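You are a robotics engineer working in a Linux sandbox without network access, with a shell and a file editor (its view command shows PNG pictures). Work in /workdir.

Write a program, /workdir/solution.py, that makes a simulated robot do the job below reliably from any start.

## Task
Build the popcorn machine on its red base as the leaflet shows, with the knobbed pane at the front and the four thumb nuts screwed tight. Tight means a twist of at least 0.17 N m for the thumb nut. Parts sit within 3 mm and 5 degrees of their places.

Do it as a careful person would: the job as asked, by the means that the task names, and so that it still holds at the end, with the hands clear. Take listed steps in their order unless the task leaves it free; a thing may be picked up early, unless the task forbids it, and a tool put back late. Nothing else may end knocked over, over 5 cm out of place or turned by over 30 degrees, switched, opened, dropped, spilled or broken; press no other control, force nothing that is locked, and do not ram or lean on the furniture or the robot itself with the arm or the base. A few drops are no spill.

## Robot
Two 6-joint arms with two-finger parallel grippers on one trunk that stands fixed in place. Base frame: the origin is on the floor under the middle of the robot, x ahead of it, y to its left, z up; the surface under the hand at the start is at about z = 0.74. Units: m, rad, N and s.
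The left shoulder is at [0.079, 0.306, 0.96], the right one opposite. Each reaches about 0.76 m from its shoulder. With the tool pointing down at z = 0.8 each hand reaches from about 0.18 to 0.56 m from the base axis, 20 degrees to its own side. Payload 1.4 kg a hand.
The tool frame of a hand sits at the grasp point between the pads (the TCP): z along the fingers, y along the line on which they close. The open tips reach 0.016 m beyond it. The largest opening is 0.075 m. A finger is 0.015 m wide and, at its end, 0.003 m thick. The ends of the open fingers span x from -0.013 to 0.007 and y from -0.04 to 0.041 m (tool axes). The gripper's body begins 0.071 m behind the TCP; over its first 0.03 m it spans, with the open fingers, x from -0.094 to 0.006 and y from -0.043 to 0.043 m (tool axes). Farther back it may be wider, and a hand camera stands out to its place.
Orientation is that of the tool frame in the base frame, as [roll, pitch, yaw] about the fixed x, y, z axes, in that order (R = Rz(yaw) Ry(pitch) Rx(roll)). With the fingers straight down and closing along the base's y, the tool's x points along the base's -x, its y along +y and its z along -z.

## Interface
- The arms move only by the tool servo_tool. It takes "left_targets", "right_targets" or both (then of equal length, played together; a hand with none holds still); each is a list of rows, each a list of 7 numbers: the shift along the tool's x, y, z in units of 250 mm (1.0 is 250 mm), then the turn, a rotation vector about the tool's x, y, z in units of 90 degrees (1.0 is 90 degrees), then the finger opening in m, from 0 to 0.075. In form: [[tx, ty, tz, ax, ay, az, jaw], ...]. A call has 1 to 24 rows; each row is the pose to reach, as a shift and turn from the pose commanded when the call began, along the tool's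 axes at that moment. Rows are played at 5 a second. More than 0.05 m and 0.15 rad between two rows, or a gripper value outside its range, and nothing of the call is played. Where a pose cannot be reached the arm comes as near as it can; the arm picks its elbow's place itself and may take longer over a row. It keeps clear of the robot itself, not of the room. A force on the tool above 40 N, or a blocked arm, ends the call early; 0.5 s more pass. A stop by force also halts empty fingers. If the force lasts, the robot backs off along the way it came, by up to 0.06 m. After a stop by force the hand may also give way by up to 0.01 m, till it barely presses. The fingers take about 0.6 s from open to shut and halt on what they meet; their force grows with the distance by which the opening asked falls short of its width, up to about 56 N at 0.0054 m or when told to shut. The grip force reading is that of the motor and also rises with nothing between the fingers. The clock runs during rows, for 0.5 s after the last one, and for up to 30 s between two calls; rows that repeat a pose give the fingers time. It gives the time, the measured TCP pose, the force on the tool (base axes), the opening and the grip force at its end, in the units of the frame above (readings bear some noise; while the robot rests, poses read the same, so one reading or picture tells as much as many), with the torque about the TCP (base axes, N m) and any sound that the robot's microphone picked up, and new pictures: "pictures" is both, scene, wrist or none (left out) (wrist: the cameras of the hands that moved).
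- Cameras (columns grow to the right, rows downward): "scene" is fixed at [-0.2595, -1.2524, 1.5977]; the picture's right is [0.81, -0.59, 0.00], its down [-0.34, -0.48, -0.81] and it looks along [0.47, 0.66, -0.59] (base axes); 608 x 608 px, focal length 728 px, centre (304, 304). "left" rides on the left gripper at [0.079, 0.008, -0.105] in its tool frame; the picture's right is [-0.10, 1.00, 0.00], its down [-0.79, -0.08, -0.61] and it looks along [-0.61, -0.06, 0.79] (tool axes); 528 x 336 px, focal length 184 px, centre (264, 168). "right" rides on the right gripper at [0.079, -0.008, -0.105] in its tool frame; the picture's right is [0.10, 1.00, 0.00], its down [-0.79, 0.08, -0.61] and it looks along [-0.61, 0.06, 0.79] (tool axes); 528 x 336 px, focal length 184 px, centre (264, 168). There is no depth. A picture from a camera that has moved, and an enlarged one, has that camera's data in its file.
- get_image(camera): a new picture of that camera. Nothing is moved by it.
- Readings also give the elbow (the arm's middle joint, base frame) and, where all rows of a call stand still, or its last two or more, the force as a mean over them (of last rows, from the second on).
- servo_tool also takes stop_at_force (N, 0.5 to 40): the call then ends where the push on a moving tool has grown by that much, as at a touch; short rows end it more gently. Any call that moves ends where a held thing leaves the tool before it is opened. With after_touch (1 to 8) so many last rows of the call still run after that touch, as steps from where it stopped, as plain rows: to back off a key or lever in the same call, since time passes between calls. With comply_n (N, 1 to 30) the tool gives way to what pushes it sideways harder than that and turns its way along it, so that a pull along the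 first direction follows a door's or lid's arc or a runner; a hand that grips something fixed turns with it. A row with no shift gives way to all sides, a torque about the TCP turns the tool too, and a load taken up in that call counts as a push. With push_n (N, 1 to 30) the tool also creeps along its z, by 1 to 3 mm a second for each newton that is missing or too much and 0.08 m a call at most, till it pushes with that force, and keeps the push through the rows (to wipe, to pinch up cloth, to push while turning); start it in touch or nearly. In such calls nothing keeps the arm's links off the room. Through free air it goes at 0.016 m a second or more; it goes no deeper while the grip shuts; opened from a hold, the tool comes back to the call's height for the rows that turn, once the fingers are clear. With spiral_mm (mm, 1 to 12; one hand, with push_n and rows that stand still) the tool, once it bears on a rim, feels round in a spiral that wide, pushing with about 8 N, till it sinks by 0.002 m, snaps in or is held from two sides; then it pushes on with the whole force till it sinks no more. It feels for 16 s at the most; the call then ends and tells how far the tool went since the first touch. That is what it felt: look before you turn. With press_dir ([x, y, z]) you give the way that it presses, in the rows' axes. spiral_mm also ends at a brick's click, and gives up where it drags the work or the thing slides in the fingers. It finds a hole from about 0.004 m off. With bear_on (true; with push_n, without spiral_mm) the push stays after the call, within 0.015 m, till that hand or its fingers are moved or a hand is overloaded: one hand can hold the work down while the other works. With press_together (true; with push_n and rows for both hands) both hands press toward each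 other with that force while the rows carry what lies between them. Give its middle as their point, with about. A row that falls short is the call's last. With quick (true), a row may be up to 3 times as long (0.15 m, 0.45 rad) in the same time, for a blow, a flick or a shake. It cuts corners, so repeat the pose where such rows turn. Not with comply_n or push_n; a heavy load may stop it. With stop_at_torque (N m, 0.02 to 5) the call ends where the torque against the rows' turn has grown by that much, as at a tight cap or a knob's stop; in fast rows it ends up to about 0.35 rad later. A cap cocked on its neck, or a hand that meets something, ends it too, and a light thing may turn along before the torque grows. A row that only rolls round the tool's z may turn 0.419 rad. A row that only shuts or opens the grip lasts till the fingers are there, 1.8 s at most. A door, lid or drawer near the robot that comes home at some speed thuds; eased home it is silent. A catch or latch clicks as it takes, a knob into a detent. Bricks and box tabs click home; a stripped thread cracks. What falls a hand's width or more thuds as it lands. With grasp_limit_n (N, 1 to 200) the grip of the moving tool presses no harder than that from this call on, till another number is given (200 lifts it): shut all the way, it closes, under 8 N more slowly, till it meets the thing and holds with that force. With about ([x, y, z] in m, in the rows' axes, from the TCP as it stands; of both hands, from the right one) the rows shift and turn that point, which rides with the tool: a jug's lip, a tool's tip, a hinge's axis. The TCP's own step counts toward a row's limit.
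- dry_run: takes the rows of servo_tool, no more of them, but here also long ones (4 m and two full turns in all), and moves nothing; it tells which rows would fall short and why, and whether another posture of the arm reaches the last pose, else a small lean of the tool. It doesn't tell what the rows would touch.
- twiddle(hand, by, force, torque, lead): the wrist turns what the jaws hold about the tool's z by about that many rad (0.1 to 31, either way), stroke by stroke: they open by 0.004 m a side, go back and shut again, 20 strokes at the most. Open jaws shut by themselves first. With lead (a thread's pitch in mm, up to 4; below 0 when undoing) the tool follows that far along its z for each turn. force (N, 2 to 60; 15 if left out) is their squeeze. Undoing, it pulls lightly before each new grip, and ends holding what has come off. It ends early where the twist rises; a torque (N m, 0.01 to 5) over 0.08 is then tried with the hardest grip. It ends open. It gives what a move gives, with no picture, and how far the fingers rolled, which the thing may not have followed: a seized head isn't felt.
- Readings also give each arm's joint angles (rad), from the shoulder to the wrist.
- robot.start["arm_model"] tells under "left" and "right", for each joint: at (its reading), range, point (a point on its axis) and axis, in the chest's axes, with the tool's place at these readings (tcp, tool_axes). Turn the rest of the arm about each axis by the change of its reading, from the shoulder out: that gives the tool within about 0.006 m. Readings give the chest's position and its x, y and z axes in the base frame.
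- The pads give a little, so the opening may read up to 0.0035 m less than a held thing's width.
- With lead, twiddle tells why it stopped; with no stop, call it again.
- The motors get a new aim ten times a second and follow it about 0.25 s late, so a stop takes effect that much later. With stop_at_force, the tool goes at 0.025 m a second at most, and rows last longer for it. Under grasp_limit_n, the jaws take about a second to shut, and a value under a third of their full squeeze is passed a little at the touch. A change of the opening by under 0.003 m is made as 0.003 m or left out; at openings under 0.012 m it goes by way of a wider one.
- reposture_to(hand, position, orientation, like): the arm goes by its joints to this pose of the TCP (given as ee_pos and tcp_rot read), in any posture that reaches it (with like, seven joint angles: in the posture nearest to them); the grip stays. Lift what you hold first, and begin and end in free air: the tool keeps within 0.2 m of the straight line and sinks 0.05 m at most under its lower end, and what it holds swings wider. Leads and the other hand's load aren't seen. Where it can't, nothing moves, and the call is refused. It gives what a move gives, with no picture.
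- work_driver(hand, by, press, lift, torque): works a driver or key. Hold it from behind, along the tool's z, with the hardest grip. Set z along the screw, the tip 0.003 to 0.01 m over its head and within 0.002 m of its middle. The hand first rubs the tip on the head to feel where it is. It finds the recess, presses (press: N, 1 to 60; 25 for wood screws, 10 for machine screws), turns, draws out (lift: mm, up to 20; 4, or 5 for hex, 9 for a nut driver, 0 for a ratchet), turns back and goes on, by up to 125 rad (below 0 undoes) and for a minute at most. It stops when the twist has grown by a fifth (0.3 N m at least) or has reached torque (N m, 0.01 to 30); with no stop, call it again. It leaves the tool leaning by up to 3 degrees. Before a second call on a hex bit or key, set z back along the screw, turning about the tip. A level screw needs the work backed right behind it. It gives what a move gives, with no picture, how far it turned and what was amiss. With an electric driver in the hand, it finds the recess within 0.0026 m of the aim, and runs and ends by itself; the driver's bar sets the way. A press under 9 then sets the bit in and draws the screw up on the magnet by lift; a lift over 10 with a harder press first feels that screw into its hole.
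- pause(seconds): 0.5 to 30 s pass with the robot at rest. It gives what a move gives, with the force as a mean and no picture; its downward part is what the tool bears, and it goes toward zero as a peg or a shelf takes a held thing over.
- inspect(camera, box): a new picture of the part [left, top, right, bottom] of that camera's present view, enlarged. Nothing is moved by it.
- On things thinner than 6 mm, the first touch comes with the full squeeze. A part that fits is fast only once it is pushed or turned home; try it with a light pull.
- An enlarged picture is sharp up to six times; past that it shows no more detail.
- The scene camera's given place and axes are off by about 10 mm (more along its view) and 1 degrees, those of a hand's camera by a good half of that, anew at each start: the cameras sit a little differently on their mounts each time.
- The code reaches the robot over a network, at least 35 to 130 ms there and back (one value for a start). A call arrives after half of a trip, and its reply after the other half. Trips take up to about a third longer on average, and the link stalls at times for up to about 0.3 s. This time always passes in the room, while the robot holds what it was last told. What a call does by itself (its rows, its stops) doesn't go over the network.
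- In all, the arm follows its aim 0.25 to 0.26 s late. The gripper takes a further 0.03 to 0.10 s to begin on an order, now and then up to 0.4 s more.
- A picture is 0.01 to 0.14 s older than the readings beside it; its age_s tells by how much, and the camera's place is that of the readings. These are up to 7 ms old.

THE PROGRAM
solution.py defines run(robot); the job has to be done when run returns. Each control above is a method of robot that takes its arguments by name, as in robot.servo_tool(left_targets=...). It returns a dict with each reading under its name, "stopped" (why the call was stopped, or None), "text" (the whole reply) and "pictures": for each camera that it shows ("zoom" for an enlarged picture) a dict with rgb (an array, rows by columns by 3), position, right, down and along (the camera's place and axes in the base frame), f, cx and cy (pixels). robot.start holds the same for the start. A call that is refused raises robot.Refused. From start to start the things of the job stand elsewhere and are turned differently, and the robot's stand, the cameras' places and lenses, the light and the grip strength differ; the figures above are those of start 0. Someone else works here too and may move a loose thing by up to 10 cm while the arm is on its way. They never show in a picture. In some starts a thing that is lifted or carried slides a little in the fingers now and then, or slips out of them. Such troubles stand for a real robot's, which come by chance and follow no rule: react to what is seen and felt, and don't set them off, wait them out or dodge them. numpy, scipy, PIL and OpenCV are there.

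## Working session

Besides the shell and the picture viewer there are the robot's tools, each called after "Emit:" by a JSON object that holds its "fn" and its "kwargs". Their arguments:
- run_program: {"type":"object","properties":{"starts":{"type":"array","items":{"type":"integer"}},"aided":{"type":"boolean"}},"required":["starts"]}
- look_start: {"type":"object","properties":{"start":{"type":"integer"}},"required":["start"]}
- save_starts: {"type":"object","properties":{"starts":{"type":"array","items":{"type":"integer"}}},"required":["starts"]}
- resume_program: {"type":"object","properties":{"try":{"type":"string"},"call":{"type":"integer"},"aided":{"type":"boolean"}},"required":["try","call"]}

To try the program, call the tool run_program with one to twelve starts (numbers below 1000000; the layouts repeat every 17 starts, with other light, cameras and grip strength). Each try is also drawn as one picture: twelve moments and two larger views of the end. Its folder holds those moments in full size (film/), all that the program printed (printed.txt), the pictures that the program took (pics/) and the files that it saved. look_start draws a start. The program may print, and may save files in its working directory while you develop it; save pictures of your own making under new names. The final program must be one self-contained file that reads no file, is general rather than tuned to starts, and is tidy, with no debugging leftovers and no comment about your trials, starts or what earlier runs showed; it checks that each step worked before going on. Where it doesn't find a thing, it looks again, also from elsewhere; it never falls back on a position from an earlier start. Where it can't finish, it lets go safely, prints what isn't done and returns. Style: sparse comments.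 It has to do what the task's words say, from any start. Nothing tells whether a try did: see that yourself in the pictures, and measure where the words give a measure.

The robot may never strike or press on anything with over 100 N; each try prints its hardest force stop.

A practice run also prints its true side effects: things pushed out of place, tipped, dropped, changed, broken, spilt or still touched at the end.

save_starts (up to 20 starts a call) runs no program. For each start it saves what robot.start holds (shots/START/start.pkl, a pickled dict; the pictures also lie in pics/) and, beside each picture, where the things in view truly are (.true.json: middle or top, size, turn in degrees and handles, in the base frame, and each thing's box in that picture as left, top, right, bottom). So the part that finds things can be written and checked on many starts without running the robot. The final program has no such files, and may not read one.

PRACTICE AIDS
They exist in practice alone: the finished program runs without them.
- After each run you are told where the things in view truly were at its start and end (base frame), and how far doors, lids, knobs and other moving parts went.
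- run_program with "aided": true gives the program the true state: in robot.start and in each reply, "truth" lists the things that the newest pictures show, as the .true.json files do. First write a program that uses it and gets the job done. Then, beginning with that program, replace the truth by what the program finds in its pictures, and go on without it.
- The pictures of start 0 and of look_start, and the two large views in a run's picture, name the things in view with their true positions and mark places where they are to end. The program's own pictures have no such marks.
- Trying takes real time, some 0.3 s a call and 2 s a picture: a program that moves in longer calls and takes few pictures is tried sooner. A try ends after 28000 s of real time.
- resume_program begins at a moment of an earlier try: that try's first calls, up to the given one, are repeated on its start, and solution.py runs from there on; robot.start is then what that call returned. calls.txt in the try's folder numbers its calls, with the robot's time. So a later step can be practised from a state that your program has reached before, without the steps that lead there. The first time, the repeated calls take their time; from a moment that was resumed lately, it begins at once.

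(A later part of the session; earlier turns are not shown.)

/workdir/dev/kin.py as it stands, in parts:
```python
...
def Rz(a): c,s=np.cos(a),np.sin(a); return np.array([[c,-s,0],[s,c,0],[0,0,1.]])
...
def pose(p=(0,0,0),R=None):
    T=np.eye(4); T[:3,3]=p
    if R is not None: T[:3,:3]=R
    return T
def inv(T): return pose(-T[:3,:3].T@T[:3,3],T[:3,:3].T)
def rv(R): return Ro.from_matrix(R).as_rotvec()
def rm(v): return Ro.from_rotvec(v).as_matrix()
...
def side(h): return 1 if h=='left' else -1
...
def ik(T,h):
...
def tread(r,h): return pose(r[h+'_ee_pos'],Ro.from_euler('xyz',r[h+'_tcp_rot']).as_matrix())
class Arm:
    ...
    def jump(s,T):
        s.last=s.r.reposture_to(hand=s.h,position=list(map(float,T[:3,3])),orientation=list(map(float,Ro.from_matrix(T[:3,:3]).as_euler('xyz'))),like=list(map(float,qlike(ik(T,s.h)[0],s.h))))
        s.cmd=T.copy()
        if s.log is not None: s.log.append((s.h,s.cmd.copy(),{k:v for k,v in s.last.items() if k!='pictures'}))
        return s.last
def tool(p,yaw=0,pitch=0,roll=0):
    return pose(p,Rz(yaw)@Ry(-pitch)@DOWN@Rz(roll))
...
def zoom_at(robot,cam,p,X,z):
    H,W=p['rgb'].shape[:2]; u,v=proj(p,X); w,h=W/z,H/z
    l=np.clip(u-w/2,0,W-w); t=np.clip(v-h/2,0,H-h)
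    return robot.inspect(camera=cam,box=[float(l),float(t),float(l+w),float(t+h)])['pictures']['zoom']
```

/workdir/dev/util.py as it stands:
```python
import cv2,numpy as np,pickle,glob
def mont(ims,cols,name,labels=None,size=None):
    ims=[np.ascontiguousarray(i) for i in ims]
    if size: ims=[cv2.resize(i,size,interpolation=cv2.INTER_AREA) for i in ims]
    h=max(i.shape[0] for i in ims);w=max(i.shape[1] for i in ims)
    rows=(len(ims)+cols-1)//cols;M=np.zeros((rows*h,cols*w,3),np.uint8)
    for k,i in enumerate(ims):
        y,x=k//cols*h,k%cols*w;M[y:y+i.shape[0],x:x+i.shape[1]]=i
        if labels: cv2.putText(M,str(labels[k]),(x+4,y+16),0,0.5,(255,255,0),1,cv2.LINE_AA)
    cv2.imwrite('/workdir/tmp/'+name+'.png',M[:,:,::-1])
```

View /workdir/tmp/a.png

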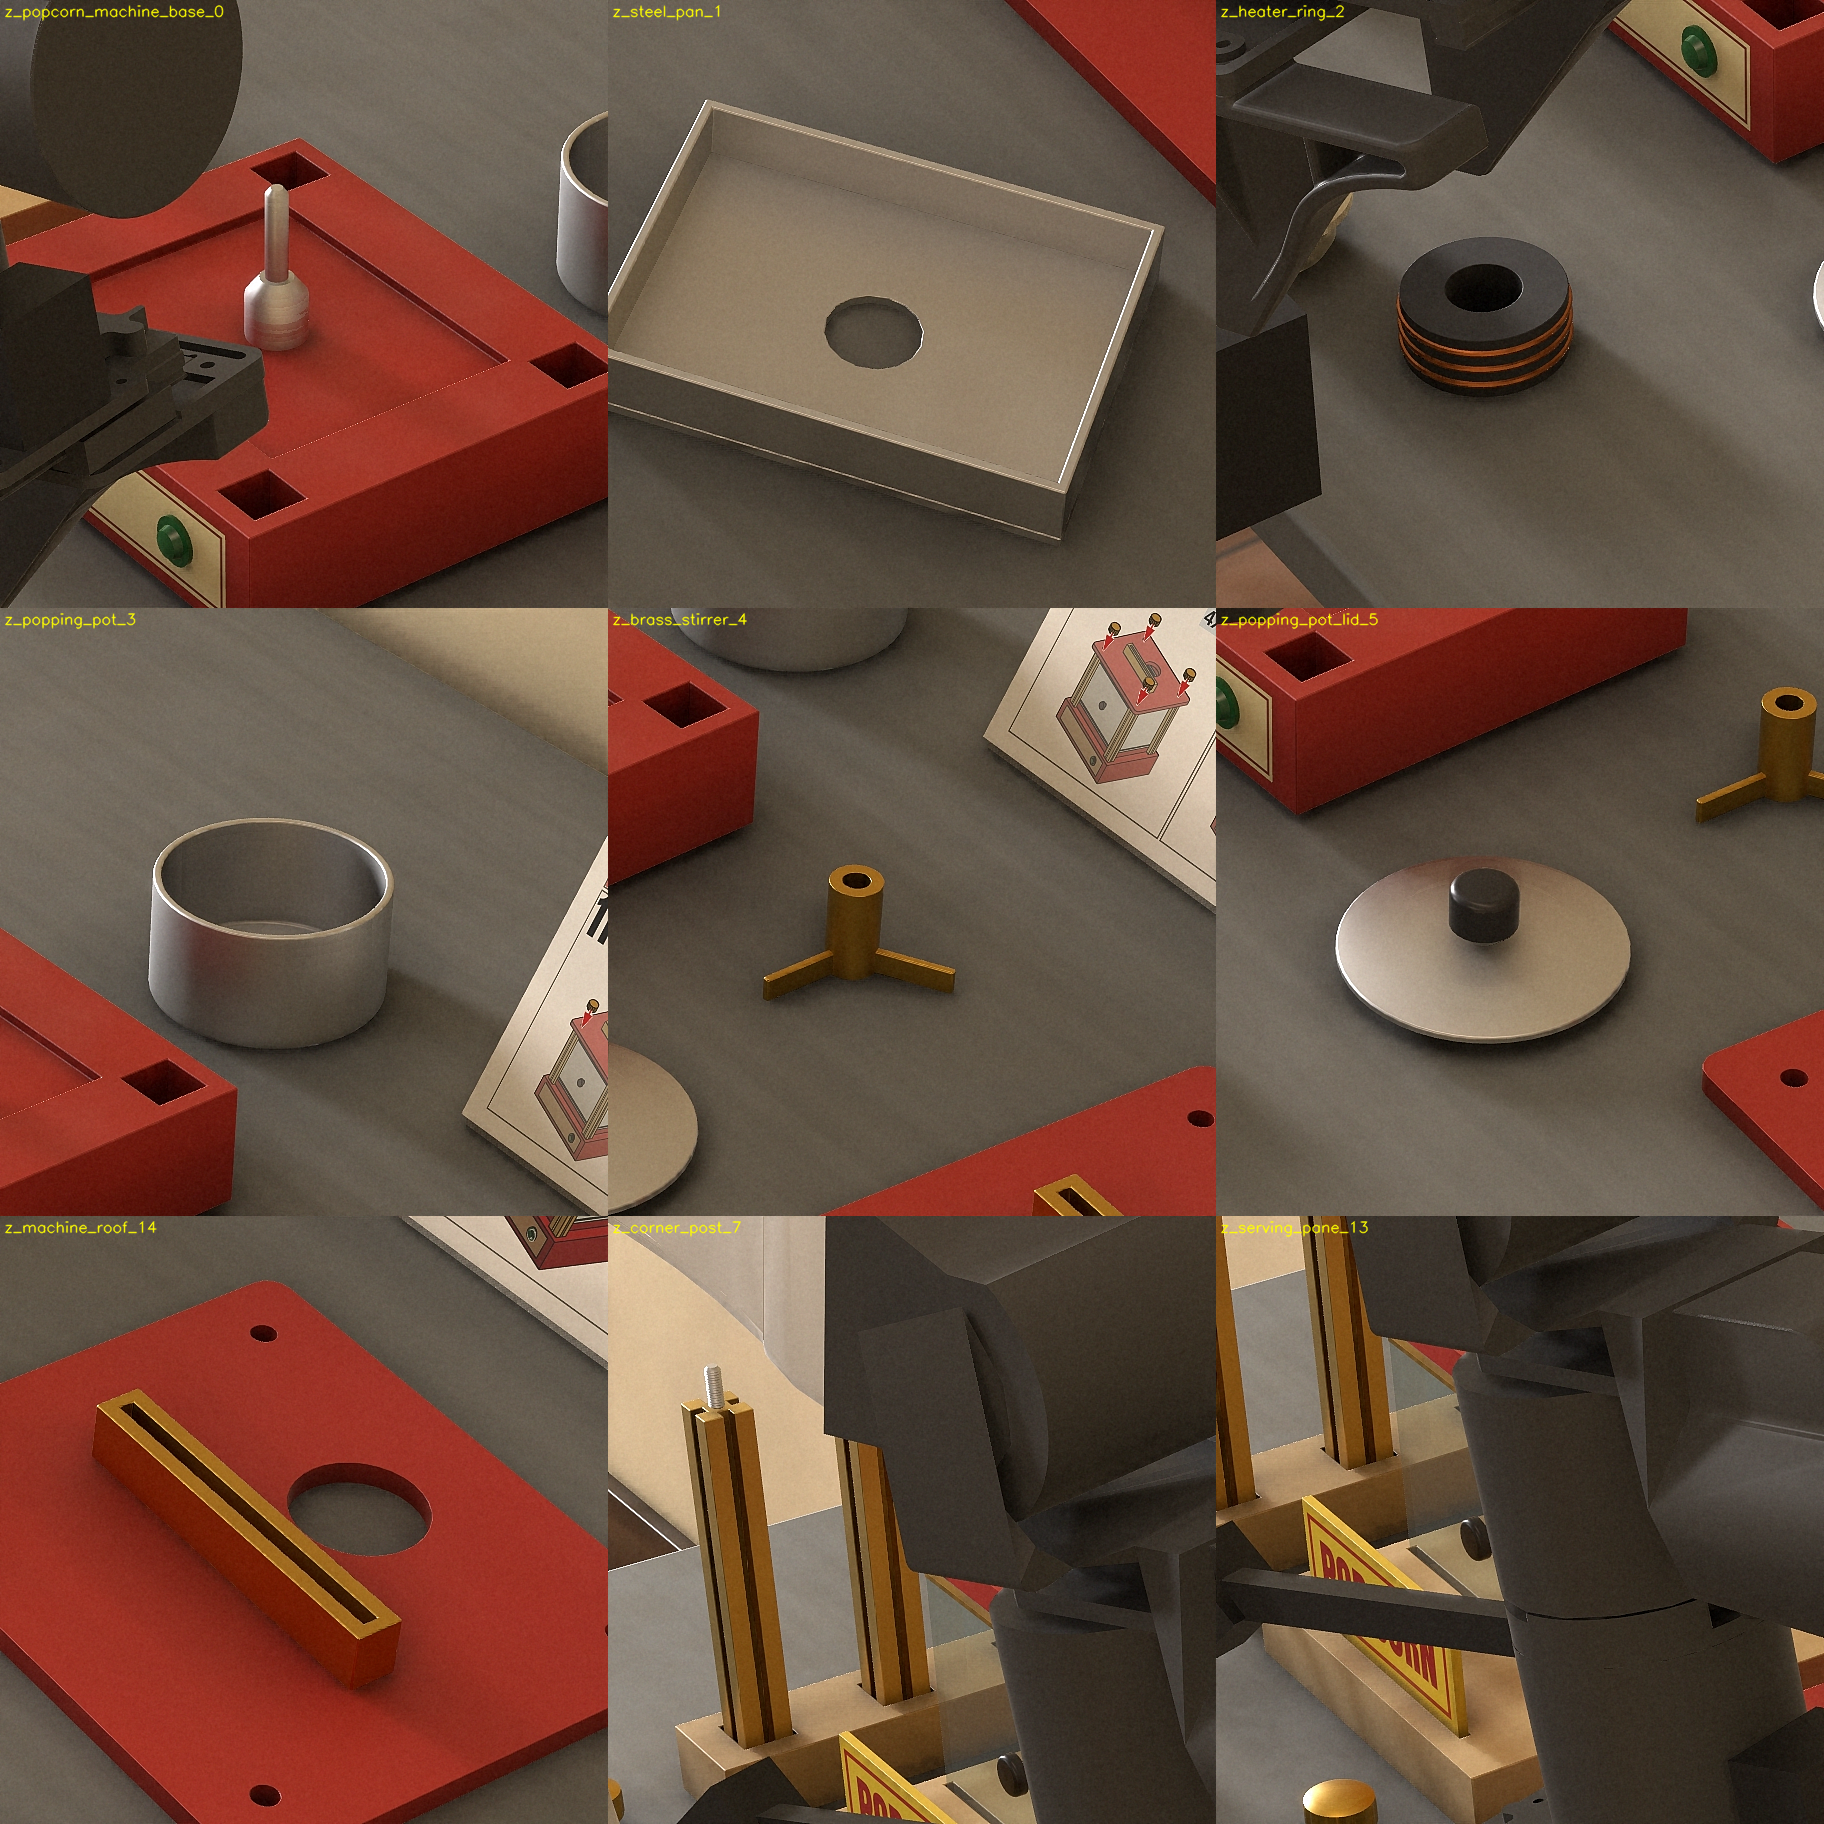

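```bash
cd /workdir; cat >> dev/kin.py <<'EOF'
def look(X,dist,yaw=0,pitch=0,roll=0,off=0.3):
    T=tool((0,0,0),yaw,pitch,roll); R=T[:3,:3]
    d=R@np.array([-np.sin(off),0,np.cos(off)])
    return pose(np.array(X)-d*dist-R@[0.079,0,-0.105],R)
EOF
cat > solution.py <<'EOF'
import sys; sys.path.insert(0,'/workdir/dev')
from kin import *
import pickle,cv2
def run(robot):
    S=robot.start; tr={}
    for t in S['truth']: tr.setdefault(t['name'],[]).append(t)
    log=[];out=[]
    L,R=Arm(robot,'left',log),Arm(robot,'right',log)
    def shot(A,name,X,zs):
        p=robot.get_image(camera=A.h)['pictures'][A.h]
        out.append(dict(name=name,h=A.h,read={k:v for k,v in A.last.items() if k not in('pictures','truth')},cmd=A.cmd.copy(),pics=[p]+[zoom_at(robot,A.h,p,X,z) for z in zs]))
    def visit(A,name,X,dist,pitch,dyaw=0,roll=0,zs=(2,4),off=0.3):
        yaw=np.arctan2(X[1]-0.3*side(A.h),X[0]-0.06)+dyaw
        T=look(X,dist,yaw,pitch,roll,off)
        if ik(T,A.h)[1]<0.02: return
        try: A.jump(T)
        except robot.Refused as e: print(name,e); return
        robot.pause(seconds=0.5); A.last=robot.pause(seconds=0.5)
        shot(A,name,X,zs)
    L.jump(tool((0.12,0.55,1.0),1.3,0.2))
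    B=np.array(tr['popcorn machine base'][0]['centre']);B[2]=0.78
    for dist,pitch,dyaw,roll in [(0.3,0.2,0,0),(0.3,0.5,0,0),(0.3,0.8,0,0),(0.3,0.5,0.6,0),(0.3,0.5,-0.6,0),(0.3,0.5,0,0.7),(0.3,0.5,0,-0.7),(0.3,0.5,0,1.4),(0.3,0.5,0,-1.4),(0.24,0.2,0,0),(0.24,0.5,0,0),(0.38,0.7,0,0),(0.3,0.5,0,0),(0.3,0.2,0,0)]:
        visit(R,'base',B,dist,pitch,dyaw,roll,zs=(1.8,))
    for n in ['steel pan','heater ring','popping pot','brass stirrer','popping pot lid','machine roof']:
        for pitch in (0.2,0.7):
            visit(R,n,tr[n][0]['centre'],0.28,pitch,zs=(2,4))
    R.jump(tool((0.12,-0.55,1.0),-1.3,0.2))
    P=np.array(tr['corner post'][0]['centre'])
    for dist,pitch,dyaw in [(0.3,0.5,0),(0.3,0.9,0),(0.3,0.7,-0.7),(0.3,0.7,0.6)]:
        visit(L,'post',P+[0.03,0,0.04],dist,pitch,dyaw,zs=(2,5))
        visit(L,'rack',P+[0.08,-0.155,-0.03],dist+0.05,pitch,dyaw,zs=(2,))
    visit(L,'base',B,0.38,0.8,zs=(2,))
    L.jump(tool((0.12,0.55,1.0),1.3,0.2))
    r=robot.get_image(camera='scene'); p=r['pictures']['scene'];pics=[p]
    for a in range(6):
        for b in range(3):
            pics.append(zoom_at(robot,'scene',p,(0.3+0.14*b,0.25-0.16*a,0.78),5))
    out.append(dict(name='scene',h='scene',pics=pics))
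    pickle.dump((out,S['truth'],log),open('pics.pkl','wb'))
EOF
```

```text
(no output)
```

Emit:
{"fn": "run_program", "kwargs": {"starts": [6,8], "aided": true}}

```text
start 6: the program ran to its end; ended at 123 s after 192 calls; force stops 0; side effects: none; picture: runs/005_start6/film.png
truly, at the start (base frame, m): popcorn machine base middle [0.515, -0.104, 0.792], turned -92.0 degrees; steel pan middle [0.324, -0.539, 0.75], turned -106.0 degrees; heater ring middle [0.292, -0.371, 0.751], turned -111.0 degrees; popping pot middle [0.547, -0.319, 0.764], turned 93.0 degrees; brass stirrer middle [0.297, -0.248, 0.757], turned -103.0 degrees; popping pot lid middle [0.427, -0.282, 0.755], turned -74.0 degrees; corner post middle [0.39, 0.255, 0.833], turned -90.0 degrees; corner post middle [0.45, 0.255, 0.833], turned -90.0 degrees; corner post middle [0.51, 0.255, 0.833], turned -90.0 degrees; corner post middle [0.57, 0.255, 0.833], turned -90.0 degrees; wide pane middle [0.58, 0.1, 0.809], turned -90.0 degrees; narrow pane middle [0.53, 0.1, 0.809], turned -90.0 degrees; narrow pane middle [0.48, 0.1, 0.809], turned -90.0 degrees; serving pane middle [0.424, 0.1, 0.809], turned -90.0 degrees; machine roof middle [0.547, -0.558, 0.754], turned -57.0 degrees; popcorn sign middle [0.38, 0.1, 0.784], turned -90.0 degrees
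truly, at the end (base frame, m): popcorn machine base middle [0.515, -0.104, 0.792], turned -92.0 degrees; steel pan middle [0.324, -0.539, 0.75], turned -106.0 degrees; heater ring middle [0.292, -0.371, 0.751], turned -111.0 degrees; popping pot middle [0.547, -0.319, 0.764], turned 93.0 degrees; brass stirrer middle [0.297, -0.248, 0.757], turned -103.0 degrees; popping pot lid middle [0.427, -0.282, 0.755], turned -74.0 degrees; corner post middle [0.39, 0.255, 0.833], turned -90.0 degrees; corner post middle [0.45, 0.255, 0.833], turned -90.0 degrees; corner post middle [0.51, 0.255, 0.833], turned -90.0 degrees; corner post middle [0.57, 0.255, 0.833], turned -90.0 degrees; wide pane middle [0.58, 0.1, 0.809], turned -90.0 degrees; narrow pane middle [0.53, 0.1, 0.809], turned -90.0 degrees; narrow pane middle [0.48, 0.1, 0.809], turned -90.0 degrees; serving pane middle [0.424, 0.1, 0.809], turned -90.0 degrees; machine roof middle [0.547, -0.558, 0.754], turned -57.0 degrees; popcorn sign middle [0.38, 0.1, 0.784], turned -90.0 degrees
heater ring it found no way there; nothing moved
brass stirrer it found no way there; nothing moved
post it found no way there; nothing moved

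start 8: the program ran to its end; ended at 120 s after 186 calls; force stops 0; side effects: none; picture: runs/005_start8/film.png
truly, at the start (base frame, m): popcorn machine base middle [0.461, -0.157, 0.792], turned -95.0 degrees; steel pan middle [0.316, -0.551, 0.75], turned 26.0 degrees; heater ring middle [0.293, -0.421, 0.751], turned -131.0 degrees; popping pot middle [0.621, -0.37, 0.764], turned -101.0 degrees; brass stirrer middle [0.297, -0.337, 0.757], turned 87.0 degrees; popping pot lid middle [0.46, -0.372, 0.755], turned -64.0 degrees; corner post middle [0.39, 0.205, 0.833], turned -90.0 degrees; corner post middle [0.45, 0.205, 0.833], turned -90.0 degrees; corner post middle [0.51, 0.205, 0.833], turned -90.0 degrees; corner post middle [0.57, 0.205, 0.833], turned -90.0 degrees; wide pane middle [0.58, 0.05, 0.809], turned -90.0 degrees; narrow pane middle [0.53, 0.05, 0.809], turned -90.0 degrees; narrow pane middle [0.48, 0.05, 0.809], turned -90.0 degrees; serving pane middle [0.424, 0.05, 0.809], turned -90.0 degrees; machine roof middle [0.521, -0.605, 0.754], turned 77.0 degrees; popcorn sign middle [0.38, 0.05, 0.784], turned -90.0 degrees
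truly, at the end (base frame, m): popcorn machine base middle [0.461, -0.157, 0.792], turned -95.0 degrees; steel pan middle [0.316, -0.551, 0.75], turned 26.0 degrees; heater ring middle [0.293, -0.421, 0.751], turned -131.0 degrees; popping pot middle [0.621, -0.37, 0.764], turned -101.0 degrees; brass stirrer middle [0.297, -0.337, 0.757], turned 87.0 degrees; popping pot lid middle [0.46, -0.372, 0.755], turned -64.0 degrees; corner post middle [0.39, 0.205, 0.833], turned -90.0 degrees; corner post middle [0.45, 0.205, 0.833], turned -90.0 degrees; corner post middle [0.51, 0.205, 0.833], turned -90.0 degrees; corner post middle [0.57, 0.205, 0.833], turned -90.0 degrees; wide pane middle [0.58, 0.05, 0.809], turned -90.0 degrees; narrow pane middle [0.53, 0.05, 0.809], turned -90.0 degrees; narrow pane middle [0.48, 0.05, 0.809], turned -90.0 degrees; serving pane middle [0.424, 0.05, 0.809], turned -90.0 degrees; machine roof middle [0.521, -0.605, 0.754], turned 77.0 degrees; popcorn sign middle [0.38, 0.05, 0.784], turned -90.0 degrees
heater ring it found no way there; nothing moved
brass stirrer it found no way there; nothing moved
post it found no way there; nothing moved
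```

```bash
cd /workdir/dev; python3 -c "
from util import *
from kin import *
out,t,log=pickle.load(open('../runs/005_start6/pics.pkl','rb'))
print([(i,o['name']) for i,o in enumerate(out)])
sel=[0,1,2,5,7,9]
ims=[out[i]['pics'][0]['rgb'] for i in sel[:3]]+[out[i]['pics'][1]['rgb'] for i in sel]
n=[i for i,o in enumerate(out) if o['name'] in('post','rack')]
ims+=[out[i]['pics'][1]['rgb'] for i in n[:6]]
mont(ims,3,'a')
for h,c,r in log[1:16]:
  print(h,(ik(tread(r,h),h)[0]-ik(c,h)[0])*1000,(tread(r,h)[:3,3]-c[:3,3])*1000,r[h+'_ft_force'])
"
```

```text
[(0, 'base'), (1, 'base'), (2, 'base'), (3, 'base'), (4, 'base'), (5, 'base'), (6, 'base'), (7, 'base'), (8, 'base'), (9, 'base'), (10, 'base'), (11, 'base'), (12, 'base'), (13, 'base'), (14, 'steel pan'), (15, 'steel pan'), (16, 'heater ring'), (17, 'popping pot'), (18, 'popping pot'), (19, 'brass stirrer'), (20, 'popping pot lid'), (21, 'popping pot lid'), (22, 'machine roof'), (23, 'post'), (24, 'rack'), (25, 'rack'), (26, 'post'), (27, 'rack'), (28, 'post'), (29, 'rack'), (30, 'base'), (31, 'scene')]
right [  1.1134 -14.3631  12.3254   0.995   -6.3411   6.1418] [-3.1735  0.6176  3.0373] [-11.1, -5.3, -4.1]
right [  0.0072  16.5978 -15.6129  10.0071  -2.1075   2.7911] [ 1.3434  1.0972 -2.0405] [5.7, 2.2, 1.9]
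right [  1.5898  14.3215 -18.5539  12.211   -0.3688   6.1421] [2.1225 1.9005 0.1042] [4.5, 2.4, 1.0]
right [  3.9828 -19.3385  23.2068 -14.3269  12.6174  11.5466] [-2.7241 -0.661   1.0595] [-7.6, -0.6, -3.1]
right [-3.9224 -9.8693  9.0543 -5.7009 -8.3509 -5.3539] [-0.6403 -0.9483  1.2595] [2.0, 1.7, 0.1]
right [  2.0137  15.2296 -11.7675  10.0524   5.8093   7.541 ] [ 0.7743  0.3957 -2.8291] [1.1, 0.6, 0.8]
right [-5.617   9.4533 -1.7795  2.2557 -9.8357  4.8738] [-0.1477 -0.5781 -3.5291] [3.1, 0.9, -0.1]
right [ 2.4604 12.4862 -6.7848  6.1397  4.8888 -9.0474] [-0.0518  0.0753 -3.483 ] [2.1, 2.3, -1.0]
right [-4.8725  9.3473 -4.9959  3.4787 -9.8207  6.3971] [ 0.319  -0.1463 -2.783 ] [5.3, 1.0, 0.4]
right [  5.0547 -12.7463   6.4496   0.2493   9.6126  -4.6898] [-0.9922  0.2372  4.1923] [-10.8, -4.9, -3.3]
right [  3.6995  15.0992 -10.07     2.9545   5.1065  -2.7729] [ 1.0137  1.169  -3.4381] [7.4, 2.8, 0.3]
right [  1.2558  10.8427 -10.1224   1.273    1.2855  -2.7503] [2.0538 0.9386 0.5004] [3.9, 1.2, 2.6]
right [  2.0815 -13.7286  15.6229 -11.9014   2.2433  -2.4123] [-1.3566 -0.2028  1.0595] [-7.5, -2.7, -3.3]
right [  1.9729 -21.4769  26.2161 -14.7454   3.2023  -1.8316] [-1.5735 -0.3824  2.6373] [-8.1, -3.0, -4.5]
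right [  3.0263  16.5979 -13.7374   2.1736   9.3447   3.8083] [ 1.8537 -2.2297 -1.611 ] [3.8, -1.5, 0.6]
```

View /workdir/tmp/a.png

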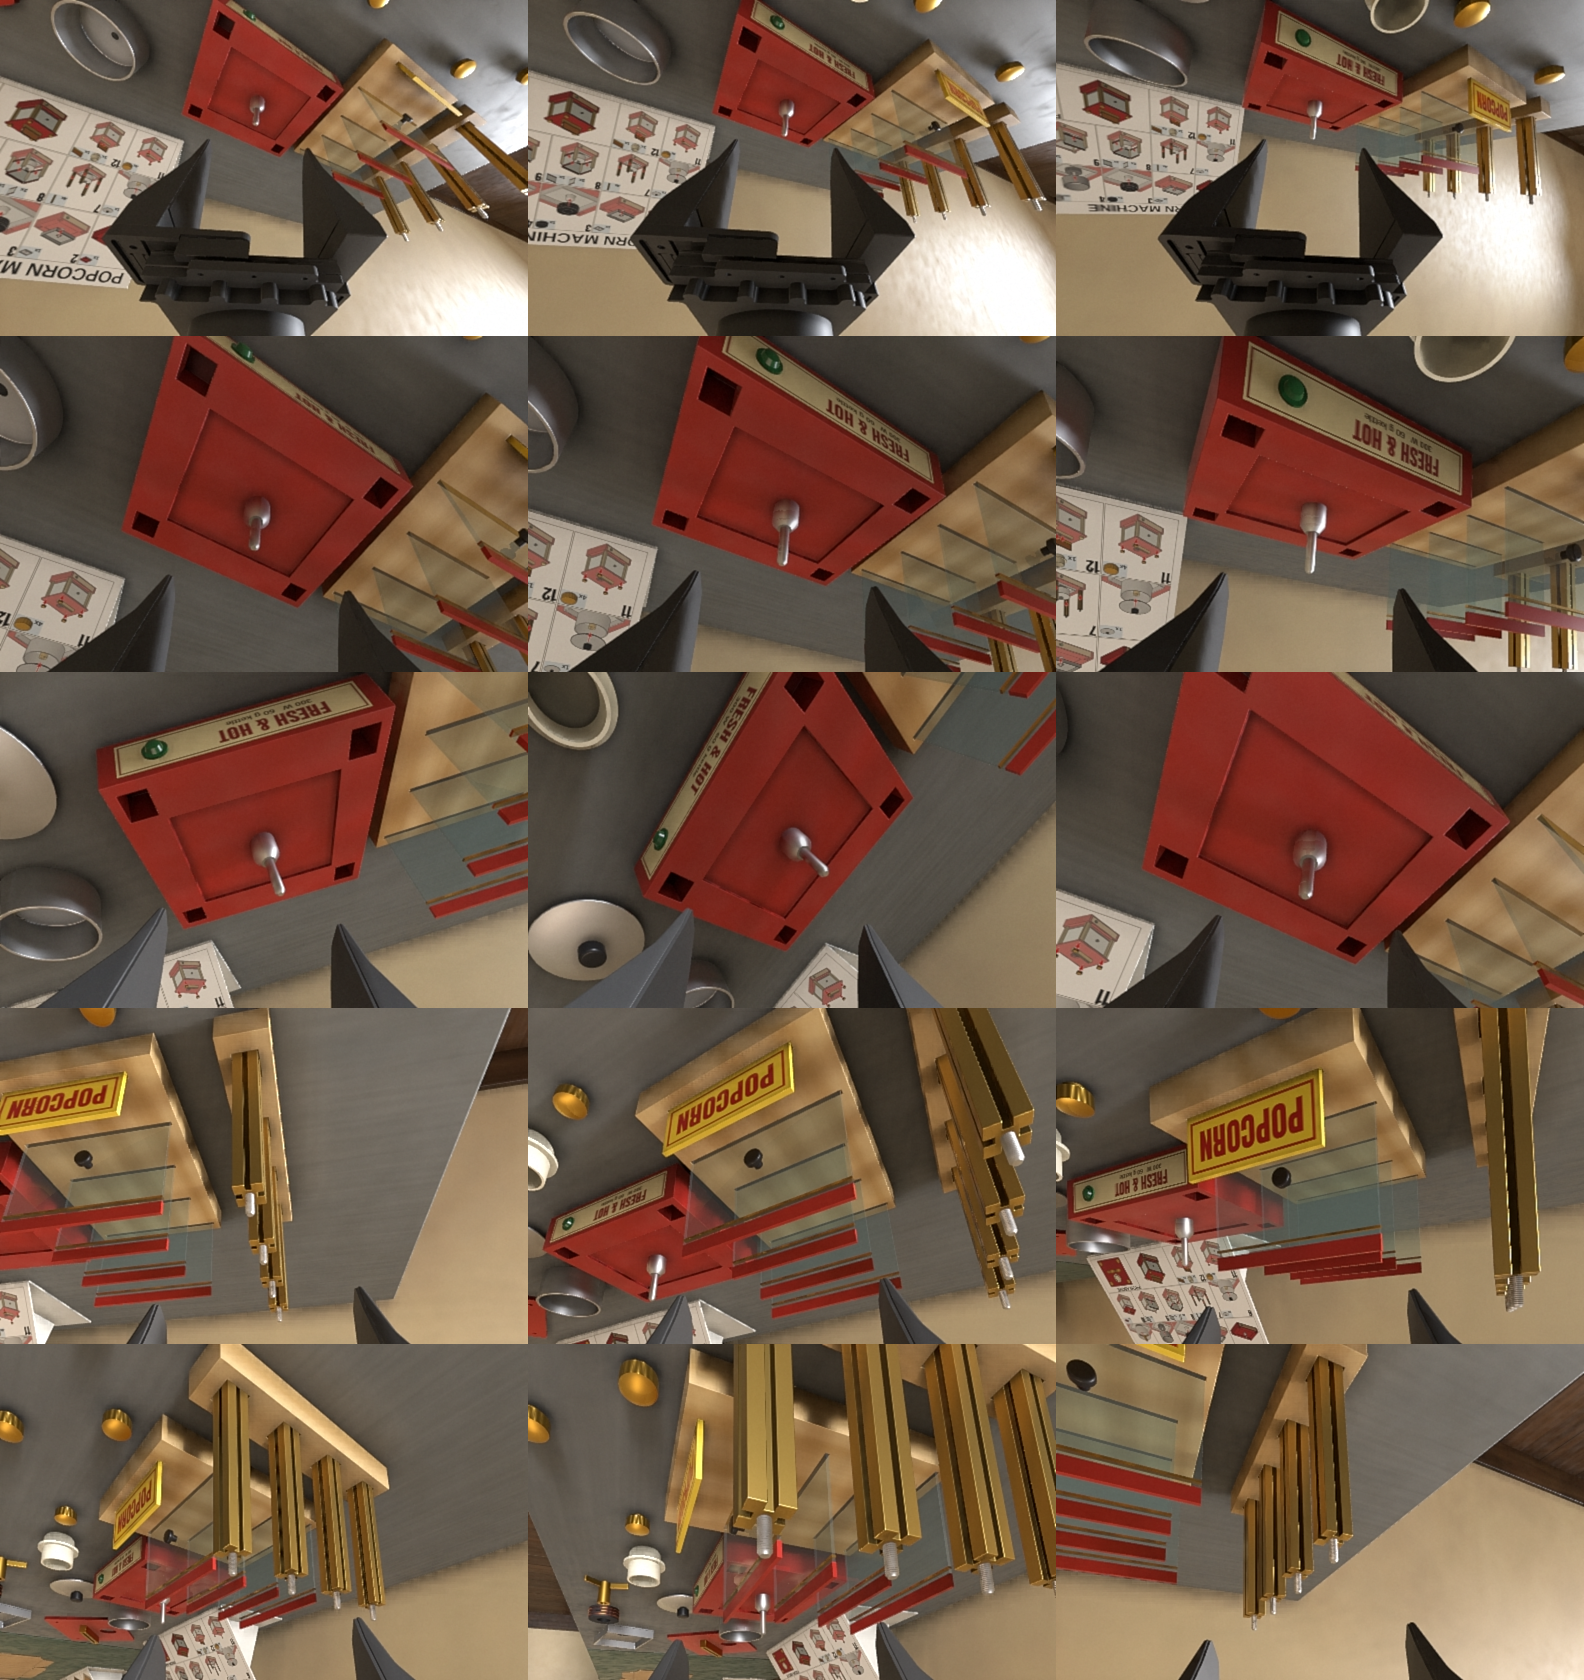

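```bash
cd /workdir/dev; cat > vis.py <<'EOF'
from kin import *
import cv2
class Shape:
    def __init__(s): s.lines=[]; s.cones=[]; s.solids=[]
    def line(s,a,b,w=1): s.lines.append([*a,*b,w]); return s
    def loop(s,pts,w=1):
        for a,b in zip(pts,list(pts[1:])+[pts[0]]): s.line(a,b,w)
        return s
    def rect(s,a,b,z,c=(0,0),w=1): return s.loop([(c[0]+i*a/2,c[1]+j*b/2,z) for i,j in((1,1),(-1,1),(-1,-1),(1,-1))],w)
    def ring(s,d,z,c=(0,0),w=1):
        t=np.arange(48)*np.pi/24; r=d/2*1.0014
        return s.loop(np.c_[c[0]+r*np.cos(t),c[1]+r*np.sin(t),0*t+z],w)
    def block(s,a,b,z0,z1,c=(0,0)):
        s.solids.append(np.array([[1,0,0,c[0]+a/2],[-1,0,0,a/2-c[0]],[0,1,0,c[1]+b/2],[0,-1,0,b/2-c[1]],[0,0,1,z1],[0,0,-1,-z0]],float)); return s
    def box(s,a,b,z0,z1,c=(0,0),w=1,foot=True):
        s.block(a,b,z0,z1,c).rect(a,b,z1,c,w)
        if foot: s.rect(a,b,z0,c,w)
        for i in(-1,1):
            for j in(-1,1): s.line((c[0]+i*a/2,c[1]+j*b/2,z0),(c[0]+i*a/2,c[1]+j*b/2,z1),w)
        return s
    def cone(s,d0,z0,d1,z1,c=(0,0),w=1):
        if w: s.cones.append((c[0],c[1],d0/2,z0,d1/2,z1,w))
        t=np.arange(24)*np.pi/12; k=(d0-d1)/2/(z1-z0); n=np.c_[np.cos(t),np.sin(t),0*t+k]
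        P=np.c_[n,n[:,:2]@c+d0/2*0.991+k*z0]/np.hypot(1,k)
        s.solids.append(np.vstack([P,[0,0,1,z1],[0,0,-1,-z0]])); return s
    def segments(s,eye):
        L=list(s.lines)
        for x,y,r0,z0,r1,z1,w in s.cones:
            d=np.hypot(eye[0]-x,eye[1]-y); r=r0+(r1-r0)*(eye[2]-z0)/(z1-z0)
            for sg in(-1,1):
                a=np.arctan2(eye[1]-y,eye[0]-x)+sg*np.arccos(np.clip(r/d,-1,1)); c,n=np.cos(a),np.sin(a)
                L.append([x+r0*c,y+r0*n,z0,x+r1*c,y+r1*n,z1,w*(abs(r)<d)])
        return np.array(L,float)
def app(T,X): return np.asarray(X)@T[:3,:3].T+T[:3,3]
def hidden(X,eye,solids,grow):
    out=np.zeros(len(X),bool); D=eye-X
    for P in solids:
        a=P[:,3]+grow-X@P[:,:3].T; b=D@P[:,:3].T; b[np.abs(b)<1e-9]=1e-9; t=a/b
        out|=np.where(b<0,t,0).max(1).clip(0)<np.where(b>0,t,1).min(1).clip(None,1)
    return out
class Pic:
    def __init__(s,p,T=None):
        s.rgb=p['rgb']; s.f=p['f']; s.c=np.array([p['cx'],p['cy']])-0.5
        s.T=T if T is not None else pose(p['position'],Ro.from_matrix(np.c_[p['right'],p['down'],p['along']]).as_matrix())
        s.img=cv2.GaussianBlur(s.rgb.astype(np.float32),(0,0),0.7); s.H,s.W=s.rgb.shape[:2]
    def proj(s,X):
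        Y=app(inv(s.T),X); return s.c+s.f*Y[...,:2]/np.maximum(Y[...,2:],1e-3)
    def ray(s,uv):
        uv=np.asarray(uv,float); d=np.concatenate([(uv-s.c)/s.f,np.ones(uv.shape[:-1]+(1,))],-1); return d@s.T[:3,:3].T
    def onplane(s,uv,z):
        d=s.ray(uv); return s.T[:3,3]+d*((z-s.T[2,3])/d[...,2:])
def samples(sh,T,pic,occ=(),gap=5):
    eye=app(inv(T),pic.T[:3,3]); S=sh.segments(eye); C=inv(pic.T)@T
    a,b=pic.proj(app(T,S[:,:3])),pic.proj(app(T,S[:,3:6]))
    n=np.minimum(np.linalg.norm(b-a,axis=1),3000)*(S[:,6]>0)*(app(C,S[:,:3])[:,2]>0.01)*(app(C,S[:,3:6])[:,2]>0.01)/gap
    cum=np.r_[0,np.cumsum(n)]; k=np.arange(0.5,cum[-1]); i=np.searchsorted(cum,k)-1; t=(k-cum[i])/n[i]
    X=S[i,:3]+t[:,None]*(S[i,3:6]-S[i,:3]); uv=pic.proj(app(T,X))
    ok=(uv>3).all(1)&(uv[:,0]<pic.W-4)&(uv[:,1]<pic.H-4)
    ok[ok]=~hidden(X[ok],eye,sh.solids,-0.00012)
    for o,To,grow in occ:
        M=inv(To)@T; ok[ok]=~hidden(app(M,X[ok]),app(M,eye),o.solids,grow)
    i,t,X,uv=i[ok],t[ok],X[ok],uv[ok]; d=(b-a)[i]; d/=np.linalg.norm(d,axis=1,keepdims=True)
    return dict(X=X,uv=uv,n=np.c_[-d[:,1],d[:,0]],w=S[i,6],i=i,t=t)
def candidates(pic,uv,n,R,K=6):
    s=np.arange(-R-1,R+2); t=np.c_[n[:,1],-n[:,0]]; prof=0
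    for o in(-1.5,0,1.5):
        P=((uv+o*t)[:,None]+s[None,:,None]*n[:,None]).astype(np.float32)
        prof=prof+cv2.remap(pic.img,P[...,0],P[...,1],cv2.INTER_LINEAR,borderMode=cv2.BORDER_REPLICATE)/3
    g=np.linalg.norm(prof[:,2:]-prof[:,:-2],axis=2)/2
    l,m,r=g[:,:-2],g[:,1:-1],g[:,2:]; pk=np.where((m>l)&(m>=r),m,0)
    pos=s[2:-2]+0.5*(l-r)/np.minimum(l+r-2*m,-1e-6)
    k=np.argsort(-pk,1)[:,:K]; g=np.take_along_axis(pk,k,1)
    return np.take_along_axis(pos,k,1).clip(-R,R),g**2/(g**2+25)*(1+g/100)
def jac(pic,T,X,n):
    W=app(T,X); Y=app(inv(pic.T),W); z=Y[:,2]
    g=np.c_[n,-(n*Y[:,:2]).sum(1)/z]*(pic.f/z)[:,None]@pic.T[:3,:3].T
    return np.c_[g,np.cross(W-T[:3,3],g)]
def nudge(T,d): return pose(T[:3,3]+d[:3],rm(d[3:])@T[:3,:3])
def diff(A,B): return np.r_[A[:3,3]-B[:3,3],rv(A[:3,:3]@B[:3,:3].T)]
def soft(res,q,sig):
    w=q*np.exp(-0.5*(res/sig)**2); tot=w.sum(1)
    return (w*res).sum(1)/(tot+1e-9),tot/(tot+0.25)
def refine(sh,T,pics,occ,T0,sd,ranges=(12,5,3)):
    P=np.diag(1/np.asarray(sd,float)**2)
    for R in ranges:
        J,C,Q,W=[],[],[],[]
        for p in pics:
            s=samples(sh,T,p,occ)
            if len(s['X']):
                c,q=candidates(p,s['uv'],s['n'],R+2); J.append(jac(p,T,s['X'],s['n'])); C.append(c); Q.append(q); W.append(s['w'])
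        if not J: return T,0,P
        J,C,Q,W=map(np.concatenate,(J,C,Q,W)); d=np.zeros(6); e=diff(T0,T)
        for sig in np.geomspace(R/2,max(R/6,0.6),8):
            r,w=soft(C-(J@d)[:,None],Q,sig); w=w*W/(4*max(sig,0.7)**2)
            H=J.T@(J*w[:,None])+P; d=d+np.linalg.solve(H,J.T@(w*r)+P@(e-d))
        T=nudge(T,d)
    hit=(Q.clip(0,1)*np.exp(-0.5*((C-(J@d)[:,None])/0.8)**2)).max(1)
    return T,(hit*W).sum()/(W.sum()+5),H
def shifts(sh,T,pic,occ,R,top=3):
    s=samples(sh,T,pic,occ)
    if len(s['X'])<8: return []
    if not hasattr(pic,'ori'):
        gx,gy=cv2.Sobel(pic.img,-1,1,0)/8,cv2.Sobel(pic.img,-1,0,1)/8
        a,b,c=(gx*gx).sum(2),(gx*gy).sum(2),(gy*gy).sum(2); k=1/(a+c+60)
        pic.ori=cv2.GaussianBlur(np.dstack([(a-c)*k,2*b*k]),(0,0),2)
    O=np.pad(pic.ori,((R,R),(R,R),(0,0))); acc=0
    for (u,v),(x,y),w in zip(s['uv'].round().astype(int),s['n'],s['w']):
        acc=acc+O[v:v+2*R+1,u:u+2*R+1]@np.float32([w*(x*x-y*y),w*2*x*y])
    acc=np.float32(acc); v,u=np.nonzero(acc==cv2.dilate(acc,np.ones((7,7)))); k=np.argsort(-acc[v,u])[:top]; out=[]
    X=app(T,s['X'].mean(0)); c=pic.proj(X); a=pic.ray(c); a/=np.linalg.norm(a)
    for j in k:
        b=pic.ray(c+[u[j]-R,v[j]-R]); M=rm(np.cross(a,b/np.linalg.norm(b))); e=pic.T[:3,3]
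        out.append(pose(e-M@e,M)@T)
    return out
def locate(sh,T0,pics,occ,sd,R=40):
    return max((refine(sh,T,pics,occ,T0,sd) for T in shifts(sh,T0,pics[0],occ,R)+[T0]),key=lambda r:r[1])
def draw(pic,items,occ=(),z=1):
    im=cv2.resize(pic.rgb,None,fx=z,fy=z,interpolation=cv2.INTER_CUBIC)
    for sh,T in items:
        for u,v in samples(sh,T,pic,occ,4)['uv']: cv2.circle(im,(int(((u+.5)*z-.5)*16),int(((v+.5)*z-.5)*16)),10,(0,255,255),-1,cv2.LINE_AA,4)
    return im
def fitdims(make,par,obs,iters=4,R=(8,5,3,3),free=None,verbose=True):
    """obs: list of [T, pics, occ, sd]; every T is free under its prior"""
    par=dict(par); keys=free or list(par); T0=[o[0].copy() for o in obs]
    for Rr in R:
        sh=make(**par); alt=[make(**{**par,k:par[k]+0.1}) for k in keys]; B=[]
        for m,(T,pics,occ,sd) in enumerate(obs):
            for p in pics:
                s=samples(sh,T,p,occ,3)
                if not len(s['X']): continue
                c,q=candidates(p,s['uv'],s['n'],Rr+2); J=np.zeros((len(c),len(keys)+6*len(obs))); eye=app(inv(T),p.T[:3,3])
                J[:,len(keys)+6*m:len(keys)+6*m+6]=jac(p,T,s['X'],s['n'])
                for k,a in enumerate(alt):
                    S=a.segments(eye)[s['i']]; X=S[:,:3]+s['t'][:,None]*(S[:,3:6]-S[:,:3])
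                    J[:,k]=((p.proj(app(T,X))-s['uv'])*s['n']).sum(1)/0.1
                B.append((J,c,q))
        J,C,Q=map(np.concatenate,zip(*B)); d=np.zeros(J.shape[1])
        P=np.diag(1/np.concatenate([[3.]*len(keys)]+[o[3] for o in obs])**2); e=np.concatenate([[0]*len(keys)]+[diff(a,o[0]) for a,o in zip(T0,obs)])
        for sig in np.geomspace(Rr/2,max(Rr/6,0.6),10):
            r,w=soft(C-(J@d)[:,None],Q,sig); w=w/(4*max(sig,0.7)**2); H=J.T@(J*w[:,None])+P; d+=np.linalg.solve(H,J.T@(w*r)+P@(e-d))
        for k,key in enumerate(keys): par[key]+=d[k]
        for m,o in enumerate(obs): o[0]=nudge(o[0],d[len(keys)+6*m:len(keys)+6*m+6])
    sd=np.sqrt(np.diag(np.linalg.inv(H)))
    if verbose: print(' '.join('%s=%.2f(%.2f)'%(k,par[k],s) for k,s in zip(keys,sd)))
    return par
EOF
cat > t1.py <<'EOF'
from vis import *
from util import *
m=1e-3
def base(a=196,b=166,h=40,sx=160,sy=130,s=21.5,ra=130,rb=100,top=104,d1=22,d2=8,z1=55,z2=63):
    S=Shape().box(a*m,b*m,0,h*m,foot=False)
    for i in(-1,1):
        for j in(-1,1): S.rect(s*m,s*m,h*m,(i*sx*m/2,j*sy*m/2))
    S.rect(ra*m,rb*m,h*m)
    S.cone(d1*m,h*m,d1*m,z1*m).cone(d1*m,z1*m,12*m,z2*m).cone(d2*m,z2*m,d2*m,(top-4)*m)
    return S
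if __name__=='__main__':
  obs=[];ims=[];meta=[]
  for st in(6,8):
    out,t,log=pickle.load(open(f'../runs/005_start{st}/pics.pkl','rb'))
    b=t[0];T=pose((*b['centre'][:2],0.74),Rz(np.radians(b['yaw'])))@pose((0,0.003,0))
    for o in out:
        if o['name']!='base': continue
        pics=[Pic(p) for p in o['pics']]; sd=[.02]*3+[.1]*3
        T1,sc,H=locate(base(),T,pics[:1],(),sd,30)
        T1,sc,H=refine(base(),T1,pics[1:],(),T,sd,(12,8,5,3))
        print(st,o['h'],'%.2f'%sc,diff(T1,T)*1000)
        obs.append([T1,pics[1:],(),sd]);ims.append(draw(pics[1],[(base(),T1)]));meta.append((st,o,T))
  import inspect
  par={k:v.default for k,v in inspect.signature(base).parameters.items()}
  par=fitdims(base,par,obs,free=[k for k in par if k!='a'])
  mont([draw(o[1][0],[(base(**par),o[0])]) for o in obs[:6]],3,'a')
  pickle.dump([(st,o['h'],o['read'],o['cmd'],T,ob[0],ob[1][0].T) for (st,o,T),ob in zip(meta,obs)],open('../tmp/cal.pkl','wb'))
EOF
time python3 t1.py
```

```text
6 right 0.75 [ 1.5602 -2.9565  5.1128  2.0407  2.3847  1.4432]
6 right 0.85 [ 3.3683 -1.5942  4.1697  7.3564  3.8541  8.4043]
6 right 0.78 [ 5.3917 -1.0768  4.4116  3.8553  0.8323  8.4226]
6 right 0.80 [ 4.323   2.7208  5.9395 13.595   1.4887  4.3556]
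6 right 0.82 [ 0.6998 -5.0261  3.2693 -0.5511  8.2625  5.4035]
6 right 0.84 [ 0.0728 -1.6649  2.647   3.1227  4.9583  5.7577]
6 right 0.77 [ 5.1261  2.5811  5.2003 10.0854  5.0697 13.082 ]
6 right 0.82 [-2.8442 -0.797   1.6742  0.4145 10.0252  1.2896]
6 right 0.81 [ 3.4917  5.7625  6.0982  8.502  14.4156 14.5066]
6 right 0.78 [ 2.0051 -3.3708  4.957   6.649   6.5351  2.5426]
6 right 0.82 [ 3.9711 -2.6184  4.5415  8.6844  3.5243  5.0412]
6 right 0.81 [ 4.2446  0.3611  3.5917  4.3963  3.4687 10.5247]
6 right 0.85 [ 3.8377 -2.2122  3.6393  7.1933  5.0128  6.883 ]
6 right 0.74 [ 2.0134 -2.5465  5.0072  5.8535  4.7168  2.6759]
6 left 0.41 [  4.4191 -15.9285  17.496  -17.005  -72.0527  10.2958]
8 right 0.81 [ -5.0222   3.7402  20.9987  12.248  -25.1323 -26.0626]
8 right 0.87 [ -6.0251   3.6499  21.1128  23.5605 -21.3684 -21.6646]
8 right 0.85 [ -8.0179   2.8455  20.6808  27.769  -19.7835 -20.4065]
8 right 0.83 [ -6.2408  -6.3852  18.3187   9.0395  -8.3241 -21.3752]
8 right 0.83 [ -3.8193  12.9299  20.4546  28.1168 -33.9194 -20.4888]
8 right 0.85 [ -2.4814   7.0822  23.2463  20.6204 -30.3971 -25.0496]
8 right 0.75 [ -6.7582  -0.2503  20.5185  19.7011 -15.5168 -20.2857]
8 right 0.84 [  2.1755   6.7489  26.2624  14.2506 -33.9834 -30.9176]
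8 right 0.82 [ -3.6435  -4.6468  22.014   14.3632  -9.0385 -23.2038]
8 right 0.86 [ -5.7831   3.4652  19.5595  18.5426 -22.2874 -27.4855]
8 right 0.88 [ -6.3801   2.6487  19.9788  27.0986 -22.9704 -23.8752]
8 right 0.86 [ -7.1574   2.719   22.6567  27.7763 -18.1764 -20.6762]
8 right 0.87 [ -6.3164   3.3856  20.4537  25.2156 -19.5876 -22.2367]
8 right 0.82 [ -5.313    4.0712  20.7905  13.5959 -24.9352 -25.291 ]
8 left 0.75 [ -1.666  -13.3718  25.3519 -32.676  -22.5293 -15.2402]
b=166.40(0.09) h=40.60(1.56) sx=160.08(0.06) sy=129.87(0.09) s=20.40(0.04) ra=129.96(0.06) rb=100.32(0.08) top=104.00(3.00) d1=21.69(0.17) d2=7.94(0.10) z1=52.93(1.63) z2=60.55(1.61)
real	0m3.912s
user	0m4.811s
sys	0m0.362s
```

View /workdir/tmp/a.png

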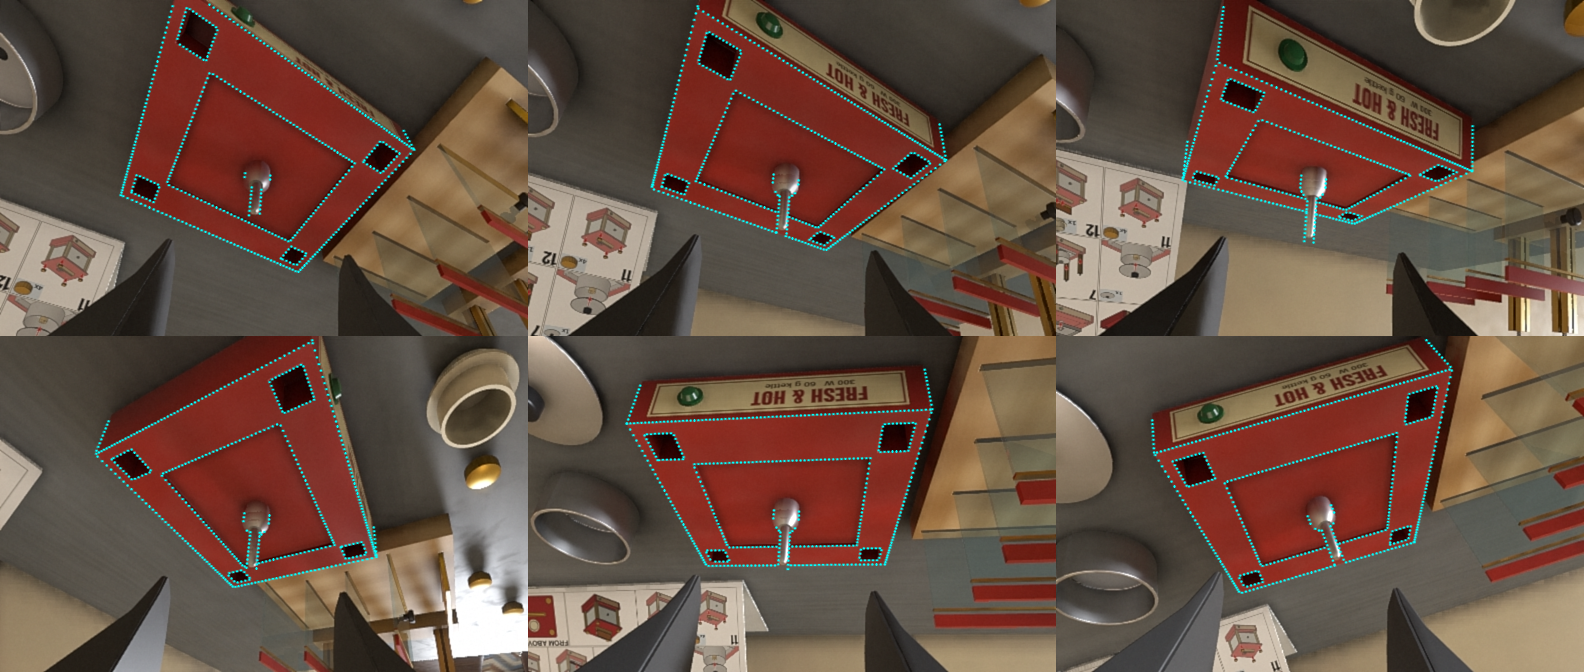

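```bash
cd /workdir/dev; python3 -c "
from util import *
out,t,log=pickle.load(open('../runs/005_start6/pics.pkl','rb'))
ims=[out[i]['pics'][1]['rgb'] for i in (14,15,22)]+[out[i]['pics'][2]['rgb'] for i in (16,17,18,19,20,21,23,26,28)]
mont(ims,3,'a')
out,t,log=pickle.load(open('../runs/005_start8/pics.pkl','rb'))
P=out[-1]['pics']
mont([P[i]['rgb'] for i in (1,4,5,8,10,13)],3,'b')
"
```

```text
(no output)
```

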